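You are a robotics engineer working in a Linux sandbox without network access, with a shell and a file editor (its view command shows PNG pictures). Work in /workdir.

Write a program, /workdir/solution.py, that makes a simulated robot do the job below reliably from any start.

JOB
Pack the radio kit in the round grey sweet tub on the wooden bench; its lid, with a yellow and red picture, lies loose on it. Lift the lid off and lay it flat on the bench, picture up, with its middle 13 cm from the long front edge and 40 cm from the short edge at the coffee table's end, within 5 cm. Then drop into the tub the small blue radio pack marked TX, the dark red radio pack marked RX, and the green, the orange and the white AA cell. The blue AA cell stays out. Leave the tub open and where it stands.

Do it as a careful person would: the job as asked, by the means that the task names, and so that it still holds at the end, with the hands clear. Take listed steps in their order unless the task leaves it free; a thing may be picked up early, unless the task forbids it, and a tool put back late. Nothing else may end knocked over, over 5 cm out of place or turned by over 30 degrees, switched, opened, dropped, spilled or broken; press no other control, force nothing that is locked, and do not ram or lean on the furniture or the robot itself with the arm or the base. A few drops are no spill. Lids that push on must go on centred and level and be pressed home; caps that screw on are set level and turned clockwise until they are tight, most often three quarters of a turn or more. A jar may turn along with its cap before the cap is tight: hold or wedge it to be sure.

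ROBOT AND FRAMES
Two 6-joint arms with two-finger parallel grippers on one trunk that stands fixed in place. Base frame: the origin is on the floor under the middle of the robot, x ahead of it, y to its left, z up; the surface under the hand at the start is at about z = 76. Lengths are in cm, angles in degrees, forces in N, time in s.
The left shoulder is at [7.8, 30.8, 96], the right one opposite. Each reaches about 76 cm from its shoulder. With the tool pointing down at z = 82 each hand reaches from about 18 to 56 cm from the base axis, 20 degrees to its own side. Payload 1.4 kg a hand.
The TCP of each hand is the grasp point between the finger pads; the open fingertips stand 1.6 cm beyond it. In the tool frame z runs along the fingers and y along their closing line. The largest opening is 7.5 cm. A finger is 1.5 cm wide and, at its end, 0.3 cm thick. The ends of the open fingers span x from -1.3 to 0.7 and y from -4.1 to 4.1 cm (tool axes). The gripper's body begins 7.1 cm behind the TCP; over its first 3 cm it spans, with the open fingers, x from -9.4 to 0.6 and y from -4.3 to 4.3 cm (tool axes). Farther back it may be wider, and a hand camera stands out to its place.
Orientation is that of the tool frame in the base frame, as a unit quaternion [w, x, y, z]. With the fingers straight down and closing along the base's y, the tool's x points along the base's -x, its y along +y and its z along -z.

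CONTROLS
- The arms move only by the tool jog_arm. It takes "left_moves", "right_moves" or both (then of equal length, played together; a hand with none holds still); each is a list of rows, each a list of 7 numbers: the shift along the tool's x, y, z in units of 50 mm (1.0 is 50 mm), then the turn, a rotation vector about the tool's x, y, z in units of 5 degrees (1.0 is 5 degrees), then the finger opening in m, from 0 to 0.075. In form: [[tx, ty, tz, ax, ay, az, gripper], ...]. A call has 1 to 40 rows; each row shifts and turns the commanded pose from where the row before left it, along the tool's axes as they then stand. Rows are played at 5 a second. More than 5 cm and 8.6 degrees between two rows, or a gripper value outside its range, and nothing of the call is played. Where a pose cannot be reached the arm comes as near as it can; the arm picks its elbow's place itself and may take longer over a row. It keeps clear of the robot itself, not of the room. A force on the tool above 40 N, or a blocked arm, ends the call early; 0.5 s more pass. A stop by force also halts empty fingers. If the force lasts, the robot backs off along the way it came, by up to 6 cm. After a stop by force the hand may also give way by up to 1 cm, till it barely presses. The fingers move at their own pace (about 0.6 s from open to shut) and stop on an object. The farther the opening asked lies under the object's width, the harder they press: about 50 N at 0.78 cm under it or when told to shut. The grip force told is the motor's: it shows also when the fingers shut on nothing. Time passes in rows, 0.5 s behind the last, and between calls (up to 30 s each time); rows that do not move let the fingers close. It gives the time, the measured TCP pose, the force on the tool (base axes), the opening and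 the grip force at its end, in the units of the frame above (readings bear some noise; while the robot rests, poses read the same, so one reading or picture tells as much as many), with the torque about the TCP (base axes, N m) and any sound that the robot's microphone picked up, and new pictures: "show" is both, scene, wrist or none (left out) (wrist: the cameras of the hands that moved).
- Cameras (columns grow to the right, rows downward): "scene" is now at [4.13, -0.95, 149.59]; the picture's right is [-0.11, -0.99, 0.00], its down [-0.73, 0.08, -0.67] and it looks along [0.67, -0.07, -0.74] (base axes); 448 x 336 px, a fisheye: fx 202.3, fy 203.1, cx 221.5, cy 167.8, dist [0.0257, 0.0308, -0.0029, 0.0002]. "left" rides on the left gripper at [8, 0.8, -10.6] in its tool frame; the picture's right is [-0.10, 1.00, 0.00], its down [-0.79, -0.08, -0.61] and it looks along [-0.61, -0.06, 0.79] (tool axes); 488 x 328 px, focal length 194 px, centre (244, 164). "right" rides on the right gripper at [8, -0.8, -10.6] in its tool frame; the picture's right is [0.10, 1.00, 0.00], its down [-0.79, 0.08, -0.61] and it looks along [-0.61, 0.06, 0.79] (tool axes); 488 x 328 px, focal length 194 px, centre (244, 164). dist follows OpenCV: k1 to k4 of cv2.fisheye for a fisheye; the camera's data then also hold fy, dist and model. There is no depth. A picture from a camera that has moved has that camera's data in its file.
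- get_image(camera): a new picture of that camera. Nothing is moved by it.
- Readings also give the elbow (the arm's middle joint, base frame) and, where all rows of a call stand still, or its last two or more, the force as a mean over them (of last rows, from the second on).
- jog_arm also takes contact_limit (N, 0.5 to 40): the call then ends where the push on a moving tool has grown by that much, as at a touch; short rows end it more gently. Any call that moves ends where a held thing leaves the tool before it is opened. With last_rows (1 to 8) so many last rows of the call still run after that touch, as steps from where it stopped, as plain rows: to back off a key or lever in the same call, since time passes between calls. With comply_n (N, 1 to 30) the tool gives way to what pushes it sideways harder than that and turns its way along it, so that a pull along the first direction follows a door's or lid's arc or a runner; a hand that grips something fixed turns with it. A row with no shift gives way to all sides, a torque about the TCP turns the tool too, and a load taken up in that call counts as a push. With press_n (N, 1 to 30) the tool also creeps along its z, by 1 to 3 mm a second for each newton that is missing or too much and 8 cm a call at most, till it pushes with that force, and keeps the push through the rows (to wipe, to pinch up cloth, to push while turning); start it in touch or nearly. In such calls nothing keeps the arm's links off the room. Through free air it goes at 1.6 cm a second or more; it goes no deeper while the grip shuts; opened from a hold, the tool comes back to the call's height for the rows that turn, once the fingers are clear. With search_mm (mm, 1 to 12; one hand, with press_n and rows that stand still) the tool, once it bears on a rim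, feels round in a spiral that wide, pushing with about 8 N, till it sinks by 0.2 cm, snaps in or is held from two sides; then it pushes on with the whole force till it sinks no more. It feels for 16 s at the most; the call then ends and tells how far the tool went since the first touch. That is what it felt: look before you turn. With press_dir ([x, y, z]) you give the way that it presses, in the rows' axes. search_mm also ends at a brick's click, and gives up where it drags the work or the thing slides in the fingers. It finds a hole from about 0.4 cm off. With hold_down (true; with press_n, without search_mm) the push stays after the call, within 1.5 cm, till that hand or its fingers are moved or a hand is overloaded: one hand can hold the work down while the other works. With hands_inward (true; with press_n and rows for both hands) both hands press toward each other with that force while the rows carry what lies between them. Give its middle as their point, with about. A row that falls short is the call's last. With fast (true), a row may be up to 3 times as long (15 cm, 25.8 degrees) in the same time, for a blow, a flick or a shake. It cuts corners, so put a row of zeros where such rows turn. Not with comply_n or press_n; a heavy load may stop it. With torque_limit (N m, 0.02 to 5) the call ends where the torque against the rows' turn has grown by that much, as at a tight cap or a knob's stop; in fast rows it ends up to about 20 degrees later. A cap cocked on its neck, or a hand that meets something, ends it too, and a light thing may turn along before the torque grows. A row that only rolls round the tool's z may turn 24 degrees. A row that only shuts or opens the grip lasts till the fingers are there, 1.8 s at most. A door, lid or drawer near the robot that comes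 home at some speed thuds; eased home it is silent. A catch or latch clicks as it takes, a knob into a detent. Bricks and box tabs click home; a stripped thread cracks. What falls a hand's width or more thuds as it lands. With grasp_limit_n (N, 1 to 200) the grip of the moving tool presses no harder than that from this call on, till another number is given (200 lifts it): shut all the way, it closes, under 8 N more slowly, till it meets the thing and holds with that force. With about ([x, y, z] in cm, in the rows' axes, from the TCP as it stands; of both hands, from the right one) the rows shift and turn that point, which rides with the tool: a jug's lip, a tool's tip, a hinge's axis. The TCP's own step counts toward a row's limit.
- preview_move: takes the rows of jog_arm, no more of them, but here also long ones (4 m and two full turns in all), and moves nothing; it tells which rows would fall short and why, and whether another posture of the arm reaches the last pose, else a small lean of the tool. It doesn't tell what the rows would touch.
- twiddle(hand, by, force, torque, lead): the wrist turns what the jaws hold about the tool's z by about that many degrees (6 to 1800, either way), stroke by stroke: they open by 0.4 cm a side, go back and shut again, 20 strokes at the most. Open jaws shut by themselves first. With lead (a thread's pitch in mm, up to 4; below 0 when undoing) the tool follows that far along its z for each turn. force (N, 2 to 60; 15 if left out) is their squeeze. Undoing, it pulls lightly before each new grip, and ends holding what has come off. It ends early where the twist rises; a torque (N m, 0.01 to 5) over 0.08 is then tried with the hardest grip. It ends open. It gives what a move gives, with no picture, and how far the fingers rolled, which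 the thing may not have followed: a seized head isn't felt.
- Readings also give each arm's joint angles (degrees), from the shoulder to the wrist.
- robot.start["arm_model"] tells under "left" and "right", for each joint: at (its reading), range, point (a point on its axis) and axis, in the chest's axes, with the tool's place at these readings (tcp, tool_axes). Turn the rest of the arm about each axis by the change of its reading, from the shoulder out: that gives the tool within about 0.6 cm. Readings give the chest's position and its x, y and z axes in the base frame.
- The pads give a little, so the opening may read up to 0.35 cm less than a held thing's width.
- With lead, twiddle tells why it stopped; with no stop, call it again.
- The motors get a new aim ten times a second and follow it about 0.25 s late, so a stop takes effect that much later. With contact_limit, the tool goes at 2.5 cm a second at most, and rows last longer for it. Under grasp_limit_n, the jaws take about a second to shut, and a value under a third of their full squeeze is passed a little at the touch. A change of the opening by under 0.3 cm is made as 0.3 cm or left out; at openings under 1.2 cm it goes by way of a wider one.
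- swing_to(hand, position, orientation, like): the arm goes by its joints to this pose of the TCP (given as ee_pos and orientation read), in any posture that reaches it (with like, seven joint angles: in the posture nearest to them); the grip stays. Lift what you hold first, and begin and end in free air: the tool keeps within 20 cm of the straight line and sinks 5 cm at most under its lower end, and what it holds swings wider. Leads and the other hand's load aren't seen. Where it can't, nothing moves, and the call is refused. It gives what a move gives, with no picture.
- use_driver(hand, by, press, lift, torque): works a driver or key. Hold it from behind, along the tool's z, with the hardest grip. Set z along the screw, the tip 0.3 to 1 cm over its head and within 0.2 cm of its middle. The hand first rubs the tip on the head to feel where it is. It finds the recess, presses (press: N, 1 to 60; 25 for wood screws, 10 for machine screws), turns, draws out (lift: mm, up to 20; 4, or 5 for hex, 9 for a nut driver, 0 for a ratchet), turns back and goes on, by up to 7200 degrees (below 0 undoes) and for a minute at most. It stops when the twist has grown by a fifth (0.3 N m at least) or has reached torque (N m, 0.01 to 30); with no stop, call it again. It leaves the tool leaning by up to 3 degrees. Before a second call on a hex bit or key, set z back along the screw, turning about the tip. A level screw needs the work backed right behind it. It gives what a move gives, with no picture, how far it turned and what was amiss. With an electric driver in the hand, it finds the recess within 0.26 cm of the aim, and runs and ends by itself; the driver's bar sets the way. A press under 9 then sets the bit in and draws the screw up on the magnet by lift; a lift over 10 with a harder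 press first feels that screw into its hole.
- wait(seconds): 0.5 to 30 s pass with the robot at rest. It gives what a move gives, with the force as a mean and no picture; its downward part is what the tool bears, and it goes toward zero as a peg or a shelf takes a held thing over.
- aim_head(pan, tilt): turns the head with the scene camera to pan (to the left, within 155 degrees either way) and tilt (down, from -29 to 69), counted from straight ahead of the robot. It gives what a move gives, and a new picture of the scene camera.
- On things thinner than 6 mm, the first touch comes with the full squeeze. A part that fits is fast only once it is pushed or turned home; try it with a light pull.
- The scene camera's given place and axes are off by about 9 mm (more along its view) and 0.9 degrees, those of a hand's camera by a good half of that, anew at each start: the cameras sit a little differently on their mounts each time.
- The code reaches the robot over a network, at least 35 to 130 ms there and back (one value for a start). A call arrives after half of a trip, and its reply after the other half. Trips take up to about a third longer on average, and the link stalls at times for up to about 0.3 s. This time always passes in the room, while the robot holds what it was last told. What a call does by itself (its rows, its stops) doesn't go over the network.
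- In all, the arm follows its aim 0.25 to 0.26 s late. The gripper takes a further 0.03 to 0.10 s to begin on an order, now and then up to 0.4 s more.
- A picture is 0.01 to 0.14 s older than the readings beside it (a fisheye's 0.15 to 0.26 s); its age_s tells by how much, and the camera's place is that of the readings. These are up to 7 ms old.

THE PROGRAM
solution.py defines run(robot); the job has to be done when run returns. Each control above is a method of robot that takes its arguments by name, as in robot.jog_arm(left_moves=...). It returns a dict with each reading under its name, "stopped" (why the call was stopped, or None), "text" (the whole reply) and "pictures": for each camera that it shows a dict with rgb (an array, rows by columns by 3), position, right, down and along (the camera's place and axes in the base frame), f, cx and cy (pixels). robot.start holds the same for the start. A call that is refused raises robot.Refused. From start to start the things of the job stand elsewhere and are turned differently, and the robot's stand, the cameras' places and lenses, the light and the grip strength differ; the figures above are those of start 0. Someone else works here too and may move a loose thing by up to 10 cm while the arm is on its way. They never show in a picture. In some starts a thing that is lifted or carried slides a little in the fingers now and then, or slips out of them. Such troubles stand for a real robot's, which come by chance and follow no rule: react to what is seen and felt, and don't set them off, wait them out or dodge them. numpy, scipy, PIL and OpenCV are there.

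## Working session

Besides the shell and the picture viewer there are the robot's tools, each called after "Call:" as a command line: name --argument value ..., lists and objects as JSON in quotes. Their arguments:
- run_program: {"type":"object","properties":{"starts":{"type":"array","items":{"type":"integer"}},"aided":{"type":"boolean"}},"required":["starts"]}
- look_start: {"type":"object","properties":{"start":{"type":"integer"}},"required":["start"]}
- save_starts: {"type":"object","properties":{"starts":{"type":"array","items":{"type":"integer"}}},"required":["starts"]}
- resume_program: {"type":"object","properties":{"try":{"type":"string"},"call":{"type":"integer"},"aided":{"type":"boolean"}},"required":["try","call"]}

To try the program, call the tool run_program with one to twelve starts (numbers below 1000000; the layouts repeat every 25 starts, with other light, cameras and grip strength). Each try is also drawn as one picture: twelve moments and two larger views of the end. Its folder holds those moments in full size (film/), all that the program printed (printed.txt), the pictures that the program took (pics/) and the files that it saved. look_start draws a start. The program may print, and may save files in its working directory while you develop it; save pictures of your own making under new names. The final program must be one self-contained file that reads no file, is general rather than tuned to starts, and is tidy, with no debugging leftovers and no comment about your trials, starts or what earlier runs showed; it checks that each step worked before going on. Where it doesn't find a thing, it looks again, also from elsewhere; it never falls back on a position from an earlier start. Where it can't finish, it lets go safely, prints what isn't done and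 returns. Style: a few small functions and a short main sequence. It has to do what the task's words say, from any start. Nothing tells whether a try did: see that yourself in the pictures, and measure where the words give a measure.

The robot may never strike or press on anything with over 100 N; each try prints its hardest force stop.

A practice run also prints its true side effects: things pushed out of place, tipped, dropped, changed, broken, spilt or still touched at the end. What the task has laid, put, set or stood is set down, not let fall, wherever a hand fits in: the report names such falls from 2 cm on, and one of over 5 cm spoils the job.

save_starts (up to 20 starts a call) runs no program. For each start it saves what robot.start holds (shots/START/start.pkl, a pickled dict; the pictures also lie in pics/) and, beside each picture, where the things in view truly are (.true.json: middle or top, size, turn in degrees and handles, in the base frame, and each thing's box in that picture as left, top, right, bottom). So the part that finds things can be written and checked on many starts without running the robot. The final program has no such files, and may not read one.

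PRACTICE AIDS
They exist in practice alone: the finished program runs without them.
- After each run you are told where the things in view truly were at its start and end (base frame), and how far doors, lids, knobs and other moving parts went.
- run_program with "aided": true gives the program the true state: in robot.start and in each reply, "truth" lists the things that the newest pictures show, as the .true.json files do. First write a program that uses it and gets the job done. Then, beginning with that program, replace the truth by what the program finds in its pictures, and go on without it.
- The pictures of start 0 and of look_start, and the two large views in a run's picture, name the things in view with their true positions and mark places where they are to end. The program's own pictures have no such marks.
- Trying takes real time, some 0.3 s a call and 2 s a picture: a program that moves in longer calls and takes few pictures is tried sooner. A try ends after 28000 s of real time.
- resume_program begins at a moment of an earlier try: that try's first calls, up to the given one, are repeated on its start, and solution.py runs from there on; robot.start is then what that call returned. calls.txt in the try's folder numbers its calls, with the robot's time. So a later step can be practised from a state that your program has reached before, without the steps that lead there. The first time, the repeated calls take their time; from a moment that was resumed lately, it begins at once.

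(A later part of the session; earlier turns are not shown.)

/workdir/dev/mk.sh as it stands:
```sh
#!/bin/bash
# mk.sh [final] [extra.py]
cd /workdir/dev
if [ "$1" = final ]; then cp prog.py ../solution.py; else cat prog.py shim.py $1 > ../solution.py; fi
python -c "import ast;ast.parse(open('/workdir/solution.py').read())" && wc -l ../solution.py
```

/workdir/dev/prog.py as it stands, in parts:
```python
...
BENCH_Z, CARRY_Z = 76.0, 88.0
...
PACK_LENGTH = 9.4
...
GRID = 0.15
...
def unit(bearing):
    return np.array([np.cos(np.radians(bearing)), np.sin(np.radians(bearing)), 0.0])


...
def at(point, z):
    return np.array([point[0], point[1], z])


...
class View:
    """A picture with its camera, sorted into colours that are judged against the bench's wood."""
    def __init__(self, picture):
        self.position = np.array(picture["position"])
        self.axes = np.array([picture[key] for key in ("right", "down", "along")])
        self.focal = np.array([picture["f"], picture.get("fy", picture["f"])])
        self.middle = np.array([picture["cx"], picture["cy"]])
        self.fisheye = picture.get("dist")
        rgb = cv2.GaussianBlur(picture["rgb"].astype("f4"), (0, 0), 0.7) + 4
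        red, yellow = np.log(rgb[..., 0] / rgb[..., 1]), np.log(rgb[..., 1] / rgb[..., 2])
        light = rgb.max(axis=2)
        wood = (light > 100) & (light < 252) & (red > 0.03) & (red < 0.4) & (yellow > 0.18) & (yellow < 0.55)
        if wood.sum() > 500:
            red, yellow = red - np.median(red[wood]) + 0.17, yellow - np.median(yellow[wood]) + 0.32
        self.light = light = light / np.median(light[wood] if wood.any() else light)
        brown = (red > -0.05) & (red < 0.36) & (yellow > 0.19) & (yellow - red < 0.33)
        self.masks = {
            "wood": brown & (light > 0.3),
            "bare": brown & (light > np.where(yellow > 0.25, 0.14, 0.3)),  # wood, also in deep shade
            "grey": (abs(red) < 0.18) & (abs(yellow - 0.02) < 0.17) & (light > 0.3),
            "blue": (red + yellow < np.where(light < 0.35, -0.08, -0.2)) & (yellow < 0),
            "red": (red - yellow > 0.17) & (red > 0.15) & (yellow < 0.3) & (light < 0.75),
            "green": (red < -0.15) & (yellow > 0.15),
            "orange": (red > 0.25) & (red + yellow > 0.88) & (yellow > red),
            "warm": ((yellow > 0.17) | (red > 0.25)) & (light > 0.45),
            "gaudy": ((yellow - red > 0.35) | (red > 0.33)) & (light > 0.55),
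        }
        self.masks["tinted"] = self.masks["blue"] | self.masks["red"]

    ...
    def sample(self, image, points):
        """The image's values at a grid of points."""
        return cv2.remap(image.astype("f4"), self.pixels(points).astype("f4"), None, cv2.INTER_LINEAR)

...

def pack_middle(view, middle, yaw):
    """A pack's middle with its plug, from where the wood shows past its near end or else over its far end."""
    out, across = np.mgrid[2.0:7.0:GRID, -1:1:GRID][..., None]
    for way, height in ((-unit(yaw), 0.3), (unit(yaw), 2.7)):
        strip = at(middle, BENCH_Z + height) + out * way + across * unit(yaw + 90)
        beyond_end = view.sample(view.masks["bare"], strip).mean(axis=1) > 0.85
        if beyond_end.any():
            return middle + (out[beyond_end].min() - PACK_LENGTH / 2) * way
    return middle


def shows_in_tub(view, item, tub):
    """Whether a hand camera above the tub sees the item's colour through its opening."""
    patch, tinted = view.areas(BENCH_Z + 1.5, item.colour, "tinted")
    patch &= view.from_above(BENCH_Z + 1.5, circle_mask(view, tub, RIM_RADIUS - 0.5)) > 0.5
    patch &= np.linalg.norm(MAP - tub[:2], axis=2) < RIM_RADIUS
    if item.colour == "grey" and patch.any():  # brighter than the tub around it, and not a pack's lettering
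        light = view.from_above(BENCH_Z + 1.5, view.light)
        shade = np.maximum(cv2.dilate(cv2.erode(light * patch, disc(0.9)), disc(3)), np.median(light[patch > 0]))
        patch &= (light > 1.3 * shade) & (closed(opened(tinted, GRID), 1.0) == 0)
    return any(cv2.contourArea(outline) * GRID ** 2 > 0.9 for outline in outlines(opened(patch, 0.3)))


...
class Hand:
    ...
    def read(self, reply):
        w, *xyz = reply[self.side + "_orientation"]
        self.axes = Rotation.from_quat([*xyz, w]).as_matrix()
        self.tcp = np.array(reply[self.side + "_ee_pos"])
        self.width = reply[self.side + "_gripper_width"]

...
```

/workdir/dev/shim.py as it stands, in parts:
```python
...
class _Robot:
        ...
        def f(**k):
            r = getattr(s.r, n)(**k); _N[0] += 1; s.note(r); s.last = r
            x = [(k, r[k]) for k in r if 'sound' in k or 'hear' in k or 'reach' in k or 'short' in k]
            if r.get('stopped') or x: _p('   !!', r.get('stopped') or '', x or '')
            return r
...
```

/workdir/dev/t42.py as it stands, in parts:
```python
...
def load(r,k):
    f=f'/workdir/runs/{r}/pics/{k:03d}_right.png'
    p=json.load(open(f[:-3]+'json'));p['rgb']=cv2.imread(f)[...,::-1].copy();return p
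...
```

```bash
cd /workdir/dev && python - <<'E'
s=open('prog.py').read()
a=s.index('def pack_middle'); b=s.index('def shows_in_tub')
s=s[:a]+'''def pack_middle(view, middle, yaw):
    """A pack's middle with its plug, from where the bench or the floor shows past its near end, or else its far end."""
    out, across = np.mgrid[2.0:8.0:GRID, -0.75:0.75:GRID][..., None]
    for way, height in ((-unit(yaw), 0.3), (unit(yaw), 2.3)):
        strip = at(middle, BENCH_Z + height) + out * way + across * unit(yaw + 90)
        beyond_end = view.sample(view.masks["bare"] | view.masks["floor"], strip).min(axis=1) > 0.5
        if beyond_end.any():
            return middle + (out[beyond_end].min() - PACK_LENGTH / 2) * way
    return middle


'''+s[b:]
s=s.replace('''            "grey": (abs(red)''','''            "floor": (red > 0) & (yellow - red > 0.2) & (yellow > 0.45) & (light > 0.14),
            "grey": (abs(red)''')
open('prog.py','w').write(s)
E
cat > pm6.py <<'E'
import pickle,prog_v8a as O
from prog import *
R=pickle.load(open('packs.pkl','rb'))
A=[]
for r in R:
    v=View(r[4]); A.append([(f(v,r[5],r[6])-r[5])@unit(r[6]) for f in (O.pack_middle,pack_middle)])
A=np.array(A); pn=A[:,0]<-.5
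for m in (~pn,pn): print(m.sum(),np.percentile(A[m],[0,5,50,95,100],axis=0).T.round(2))
print([(r[0],r[1],a.round(1).tolist()) for r,a in zip(R,A) if abs(a[0]-a[1])>.35])
E
python pm6.py; awk 'length>120' prog.py
```

```text
240 [[-0.35  0.1   0.55  1.15  1.9 ]
 [-2.25  0.    0.6   1.2   1.95]]
12 [[-2.15 -2.15 -1.4  -0.8  -0.8 ]
 [-2.25 -2.17 -1.57 -1.   -0.75]]
[('018_start35', 57, [0.1, 1.1]), ('018_start37', 71, [-0.9, -1.7]), ('019_start61', 87, [-0.8, -1.5]), ('035_start110', 59, [0.0, -2.2])]
```

```bash
cd /workdir/dev && sed -i 's/np.mgrid\[2.0:8.0:GRID, -0.75:0.75:GRID\]/np.mgrid[2.0:8.0:GRID, -0.9:1.0:GRID]/' prog.py && python pm6.py && ./mk.sh inj_side.py
```

```text
240 [[-0.35  0.1   0.55  1.15  1.9 ]
 [-2.25  0.    0.6   1.2   1.95]]
12 [[-2.15 -2.15 -1.4  -0.8  -0.8 ]
 [-2.25 -2.17 -1.57 -1.   -0.75]]
[('018_start37', 71, [-0.9, -1.7]), ('019_start61', 87, [-0.8, -1.5]), ('035_start110', 59, [0.0, -2.2])]
818 ../solution.py
```

Call:
run_program --starts '[110,35,78]' --aided true

```text
start 110: the program ran to its end; ended at 282 s after 183 calls; force stops 0; side effects: none; picture: runs/036_start110/film.png
truly, at the start (base frame, cm): sweet tub lid middle [40.7, -1.0, 81.3], turned -90.0 degrees; green AA cell middle [29.6, -25.3, 76.7], turned 98.0 degrees; sweet tub middle [43.0, 0.0, 78.5], turned -90.0 degrees; orange AA cell middle [50.7, -33.1, 76.7], turned 98.0 degrees; white AA cell middle [31.7, -33.3, 76.7], turned -114.0 degrees; radio receiver middle [43.5, -17.0, 77.3], turned -90.0 degrees; radio transmitter middle [31.5, -17.0, 77.3], turned -90.0 degrees; radio transmitter power button middle [28.4, -17.0, 78.7], slid to -0.0 (shut 0.0, open 0.2); copy button middle [57.4, -22.1, 79.9], slid to -0.0 (shut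 0.0, open 0.2); backup drive power switch middle [59.6, -19.2, 80.0], turned to -12.0 degrees (shut -12.0, open 12.0); cable test button middle [58.6, 37.0, 80.5], slid to -0.0 (shut 0.0, open 0.2); card backup drive middle [59.5, -22.5, 77.8], turned -101.0 degrees; erase button middle [59.4, -12.3, 80.5], slid to -0.0 (shut 0.0, open 0.2); red memory card middle [61.3, -22.9, 79.5], turned -101.0 degrees; stop button middle [59.0, -9.7, 80.5], slid to -0.0 (shut 0.0, open 0.2); cable tester power switch middle [59.9, 48.1, 80.6], turned to -12.0 degrees (shut -12.0, open 12.0)
truly, at the end (base frame, cm): sweet tub lid middle [40.7, 25.0, 76.2], turned -90.0 degrees; green AA cell middle [29.6, -25.3, 76.7], turned 98.0 degrees; sweet tub middle [42.7, 0.5, 78.5], turned -89.0 degrees; orange AA cell middle [50.7, -33.1, 76.7], turned 98.0 degrees; white AA cell middle [31.7, -33.3, 76.7], turned -114.0 degrees; radio receiver middle [42.0, -0.8, 78.0], turned 4.0 degrees; radio transmitter middle [39.8, 2.7, 77.8], turned 128.0 degrees; blue AA cell middle [58.0, -50.8, 76.7], turned -55.0 degrees; cell test button middle [62.0, -36.4, 78.5], slid to -0.0 (shut 0.0, open 0.2); clear adapter pack middle [61.5, -62.5, 76.8], turned -99.0 degrees; cell tester middle [63.5, -34.5, 77.6], turned -80.0 degrees; copy button middle [57.4, -22.1, 79.9], slid to -0.0 (shut 0.0, open 0.2); card backup drive middle [59.5, -22.5, 77.8], turned -101.0 degrees; red memory card middle [61.3, -22.9, 79.5], turned -101.0 degrees
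truly, parts that move: radio transmitter power button slides from 0 (shut) to 2 (open) mm: -0 at the start, -0 to -0 on the way, -0 at the end; copy button slides from 0 (shut) to 2 (open) mm: -0 at the start, -0 to -0 on the way, -0 at the end; backup drive power switch turns from -12 (shut) to 12 (open) degrees: -12 at the start, -12 to -12 on the way, -12 at the end; cable test button slides from 0 (shut) to 2 (open) mm: -0 at the start, -0 to -0 on the way, -0 at the end; erase button slides from 0 (shut) to 2 (open) mm: -0 at the start, -0 to -0 on the way, -0 at the end; stop button slides from 0 (shut) to 2 (open) mm: -0 at the start, -0 to -0 on the way, -0 at the end; cable tester power switch turns from -12 (shut) to 12 (open) degrees: -12 at the start, -12 to -12 on the way, -12 at the end; record button slides from 0 (shut) to 2 (open) mm: -0 at the start, -0 to -0 on the way, -0 at the end
The kit is packed and the lid lies at its place.

start 35: the program ran to its end; ended at 294 s after 202 calls; force stops 0; side effects: none; picture: runs/036_start35/film.png
truly, at the start (base frame, cm): sweet tub lid middle [40.7, -1.0, 81.3], turned -90.0 degrees; green AA cell middle [29.6, -25.3, 76.7], turned 98.0 degrees; sweet tub middle [43.0, 0.0, 78.5], turned -90.0 degrees; orange AA cell middle [50.7, -33.1, 76.7], turned 98.0 degrees; white AA cell middle [31.7, -33.3, 76.7], turned -114.0 degrees; radio receiver middle [43.5, -17.0, 77.3], turned -90.0 degrees; radio transmitter middle [31.5, -17.0, 77.3], turned -90.0 degrees; radio transmitter power button middle [28.4, -17.0, 78.7], slid to -0.0 (shut 0.0, open 0.2); copy button middle [57.4, -22.1, 79.9], slid to -0.0 (shut 0.0, open 0.2); cable test button middle [58.6, 37.0, 80.5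], slid to -0.0 (shut 0.0, open 0.2); backup drive power switch middle [59.6, -19.2, 80.0], turned to -12.0 degrees (shut -12.0, open 12.0); cable tester power switch middle [59.9, 48.1, 80.6], turned to -12.0 degrees (shut -12.0, open 12.0); card backup drive middle [59.5, -22.5, 77.8], turned -101.0 degrees; red memory card middle [61.3, -22.9, 79.5], turned -101.0 degrees; erase button middle [59.4, -12.3, 80.5], slid to -0.0 (shut 0.0, open 0.2); tone generator power switch middle [58.4, 21.7, 80.4], turned to -12.0 degrees (shut -12.0, open 12.0)
truly, at the end (base frame, cm): sweet tub lid middle [40.5, 22.6, 76.2], turned -90.0 degrees; green AA cell middle [29.6, -25.3, 76.7], turned 98.0 degrees; sweet tub middle [42.9, 0.3, 78.5], turned -90.0 degrees; orange AA cell middle [50.2, -33.4, 76.7], turned -83.0 degrees; white AA cell middle [31.7, -33.3, 76.7], turned -114.0 degrees; radio receiver middle [41.9, -1.2, 78.0], turned -162.0 degrees; radio transmitter middle [39.8, 2.4, 78.0], turned -3.0 degrees; blue AA cell middle [58.0, -50.8, 76.7], turned -55.0 degrees; cell test button middle [62.0, -36.4, 78.5], slid to -0.0 (shut 0.0, open 0.2); clear adapter pack middle [61.5, -62.5, 76.8], turned -99.0 degrees; cell tester middle [63.5, -34.5, 77.6], turned -80.0 degrees; copy button middle [57.4, -22.1, 79.9], slid to -0.0 (shut 0.0, open 0.2); card backup drive middle [59.5, -22.5, 77.8], turned -101.0 degrees; red memory card middle [61.3, -22.9, 79.5], turned -101.0 degrees; sponge middle [61.5, -74.0, 77.6]
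truly, parts that move: radio transmitter power button slides from 0 (shut) to 2 (open) mm: -0 at the start, -0 to -0 on the way, -0 at the end; copy button slides from 0 (shut) to 2 (open) mm: -0 at the start, -0 to -0 on the way, -0 at the end; cable test button slides from 0 (shut) to 2 (open) mm: -0 at the start, -0 to -0 on the way, -0 at the end; backup drive power switch turns from -12 (shut) to 12 (open) degrees: -12 at the start, -12 to -12 on the way, -12 at the end; cable tester power switch turns from -12 (shut) to 12 (open) degrees: -12 at the start, -12 to -12 on the way, -12 at the end; erase button slides from 0 (shut) to 2 (open) mm: -0 at the start, -0 to -0 on the way, -0 at the end; tone generator power switch turns from -12 (shut) to 12 (open) degrees: -12 at the start, -12 to -12 on the way, -12 at the end; stop button slides from 0 (shut) to 2 (open) mm: -0 at the start, -0 to -0 on the way, -0 at the end
The kit is packed and the lid lies at its place.

start 78: the program ran to its end; ended at 269 s after 180 calls; force stops 0; side effects: none; picture: runs/036_start78/film.png
truly, at the start (base frame, cm): sweet tub lid middle [45.7, -1.0, 81.3], turned -90.0 degrees; green AA cell middle [43.2, -36.1, 76.7], turned -16.0 degrees; sweet tub middle [48.0, 0.0, 78.5], turned -90.0 degrees; orange AA cell middle [55.3, -28.8, 76.7], turned -64.0 degrees; white AA cell middle [55.9, -19.8, 76.7], turned 17.0 degrees; radio receiver middle [48.5, -17.0, 77.3], turned -90.0 degrees; radio transmitter middle [36.5, -17.0, 77.3], turned -90.0 degrees; backup drive power switch middle [64.6, -19.2, 80.0], turned to -12.0 degrees (shut -12.0, open 12.0); card backup drive middle [64.5, -22.5, 77.8], turned -101.0 degrees; erase button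 middle [64.4, -12.3, 80.5], slid to -0.0 (shut 0.0, open 0.2); red memory card middle [66.3, -22.9, 79.5], turned -101.0 degrees; recorder power switch middle [63.3, -4.4, 80.6], turned to -12.0 degrees (shut -12.0, open 12.0); pitch knob middle [64.6, 17.5, 80.9], turned to 135.0 degrees (shut 0.0, open 270.0); tone generator power switch middle [63.4, 21.7, 80.4], turned to -12.0 degrees (shut -12.0, open 12.0)
truly, at the end (base frame, cm): sweet tub lid middle [44.5, 26.8, 76.2], turned -90.0 degrees; green AA cell middle [43.2, -36.1, 76.7], turned -16.0 degrees; sweet tub middle [48.0, 0.0, 78.5], turned -90.0 degrees; orange AA cell middle [55.3, -28.8, 76.7], turned -64.0 degrees; white AA cell middle [55.9, -19.8, 76.7], turned 17.0 degrees; radio receiver middle [49.1, -1.1, 77.7], turned -52.0 degrees; radio transmitter middle [46.2, 2.9, 77.7], turned -52.0 degrees; blue AA cell middle [63.0, -50.8, 76.7], turned -55.0 degrees; clear adapter pack middle [66.5, -62.5, 76.8], turned -99.0 degrees
truly, parts that move: backup drive power switch turns from -12 (shut) to 12 (open) degrees: -12 at the start, -12 to -12 on the way, -12 at the end; erase button slides from 0 (shut) to 2 (open) mm: -0 at the start, -0 to -0 on the way, -0 at the end; recorder power switch turns from -12 (shut) to 12 (open) degrees: -12 at the start, -12 to -12 on the way, -12 at the end; pitch knob turns from 0 (shut) to 270 (open) degrees: 135 at the start, 135 to 135 on the way, 135 at the end; tone generator power switch turns from -12 (shut) to 12 (open) degrees: -12 at the start, -12 to -12 on the way, -12 at the end; radio transmitter power button slides from 0 (shut) to 2 (open) mm: -0 at the start, -0 to -0 on the way, -0 at the end; record button slides from 0 (shut)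 to 2 (open) mm: -0 at the start, -0 to -0 on the way, -0 at the end; stop button slides from 0 (shut) to 2 (open) mm: -0 at the start, -0 to -0 on the way, -0 at the end
The kit is packed and the lid lies at its place.
```

```bash
cd /workdir/dev && python led.py 036; grep -c click ../runs/036_*/trace.txt; grep -h '!! held\|left the tool\|pack_middle' ../runs/036_start110/trace.txt | cut -c1-90;  grep -c 'held w 2\.' ../runs/036_*/trace.txt; ./mk.sh final; cp prog.py prog_v8.py; python -m pyflakes ../solution.py 2>&1 | head
```

```text
../runs/036_start110/trace.txt:1
../runs/036_start35/trace.txt:0
../runs/036_start78/trace.txt:0
 43 pack_middle shift 0.4
 48    !! held w 3.24 button -0.0
 64 pack_middle shift 0.0
 69    !! held w 3.27 button -0.0
 86 pack_middle shift 0.3
 89    !! stopped in row 6 (right hand): the held thing left the tool; the commanded pose 
102 pack_middle shift 0.1
106    !! held w 3.27 button -0.0
125 pack_middle shift 0.1
130    !! held w 3.27 button -0.0
145 pack_middle shift 0.0
149    !! held w 2.67 button -0.0
164 pack_middle shift 0.2
170    !! held w 2.65 button -0.0
../runs/036_start110/trace.txt:2
../runs/036_start35/trace.txt:2
../runs/036_start78/trace.txt:0
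736 ../solution.py
python3.13: No module named pyflakes
```

```bash
cd /workdir/dev && grep -n -B8 -A6 click ../runs/036_start110/trace.txt | cut -c1-170; for r in 021_start76; do grep -B5 -A3 click ../runs/$r/trace.txt | cut -c1-170; done
```

```text
85- 82 find_item [(([ 40.82, -41.33]), 3)] | true [39.8, -40.5, 77.6] 2 t90
86- 83   mv close_in x1 [ 38.4  -41.35  84.97] err [0.14 0.12 0.57] w 5.02 F [-1.3, -1.0, 1.3]  
87- 84 find_item [(([ 40.66, -41.26]), 3)] | true [39.8, -40.5, 77.6] 2 t90
88- 85   mv close_in x1 [ 39.1  -41.41  81.91] err [ 0.08 -0.07  0.05] w 5.02 F [-1.3, 0.4, 2.5]  
89- 86 find_item [(([ 40.58, -41.1 ]), 3)] | true [39.8, -40.5, 77.6] 2 t90
90- 86 pack_middle shift 0.3
91- 87   mv grasp x1 [ 39.88 -41.14  78.47] err [-0.   -0.01  0.03] w 5.02 F [-0.1, -0.9, 1.1]  
92- 88   mv grasp x1 [ 39.72 -41.07  78.24] err [-0.16  0.07 -0.23] w 2.67 F [-1.4, 0.8, 0.4]  held [0.1 0.6 0.5] t90
93: 89    !! stopped in row 6 (right hand): the held thing left the tool; the commanded pose is now the measured one [('heard', 'click')]
94- 90   mv rise x2 [ 39.47 -41.01  87.54] err [-0.25  0.06 -0.46] w 0.0 F [1.7, -0.1, -0.8]  
95- 90 grasp False | true [40.9, -38.1, 77.4] 13 t87
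96- 91   mv locate x1 [30.1  -6.14 94.22] err [ 0.1  -0.14  0.22] w 0.0 F [-1.4, -1.0, -0.9]  
97- 92 find_item [] | true [40.9, -38.1, 77.4] 13 t87
98- 93   mv locate x1 [38.19  7.96 95.19] err [ 0.19 -0.04  0.19] w 0.0 F [-5.5, -8.6, -3.2]  
99- 94 find_item [] | true [40.9, -38.1, 77.4] 13 t87
195   mv grasp x1 [ 51.69 -33.81  77.77] err [-0.15  0.25  0.68] w 2.23 F [-6.4, 1.6, 3.8]  
196   mv grasp x1 [ 52.31 -33.9   77.8 ] err [ 0.62 -0.09  0.03] w 1.3 F [5.3, -0.1, 2.9]  held [ 0.3 -0.1  1.1] t1
198   mv rise x2 [ 52.17 -33.97  88.01] err [-0.14 -0.07  0.01] w 1.3 F [-4.9, -0.3, -2.7]  held [ 0.2 -0.2  1.2] t1
198 grasp True | true [52.0, -34.2, 86.8] -73 t1
198    !! INJECT drop at [39.78  3.09 89.  ]
199    !!  [('heard', 'click')]
199   mv look x1 [40.43  2.85 89.42] err [ 0.65 -0.24  0.42] w 0.0 F [-3.0, -3.8, -0.2]  
200 fit_rim [42.68  5.91 81.3 ] | true [42.9, 5.4, 78.5] 1 t0
202   mv put_in x2 [44.89  2.61 85.01] err [-0.01 -0.01  0.01] w 0.0 F [-9.6, -6.0, -1.3]  
```

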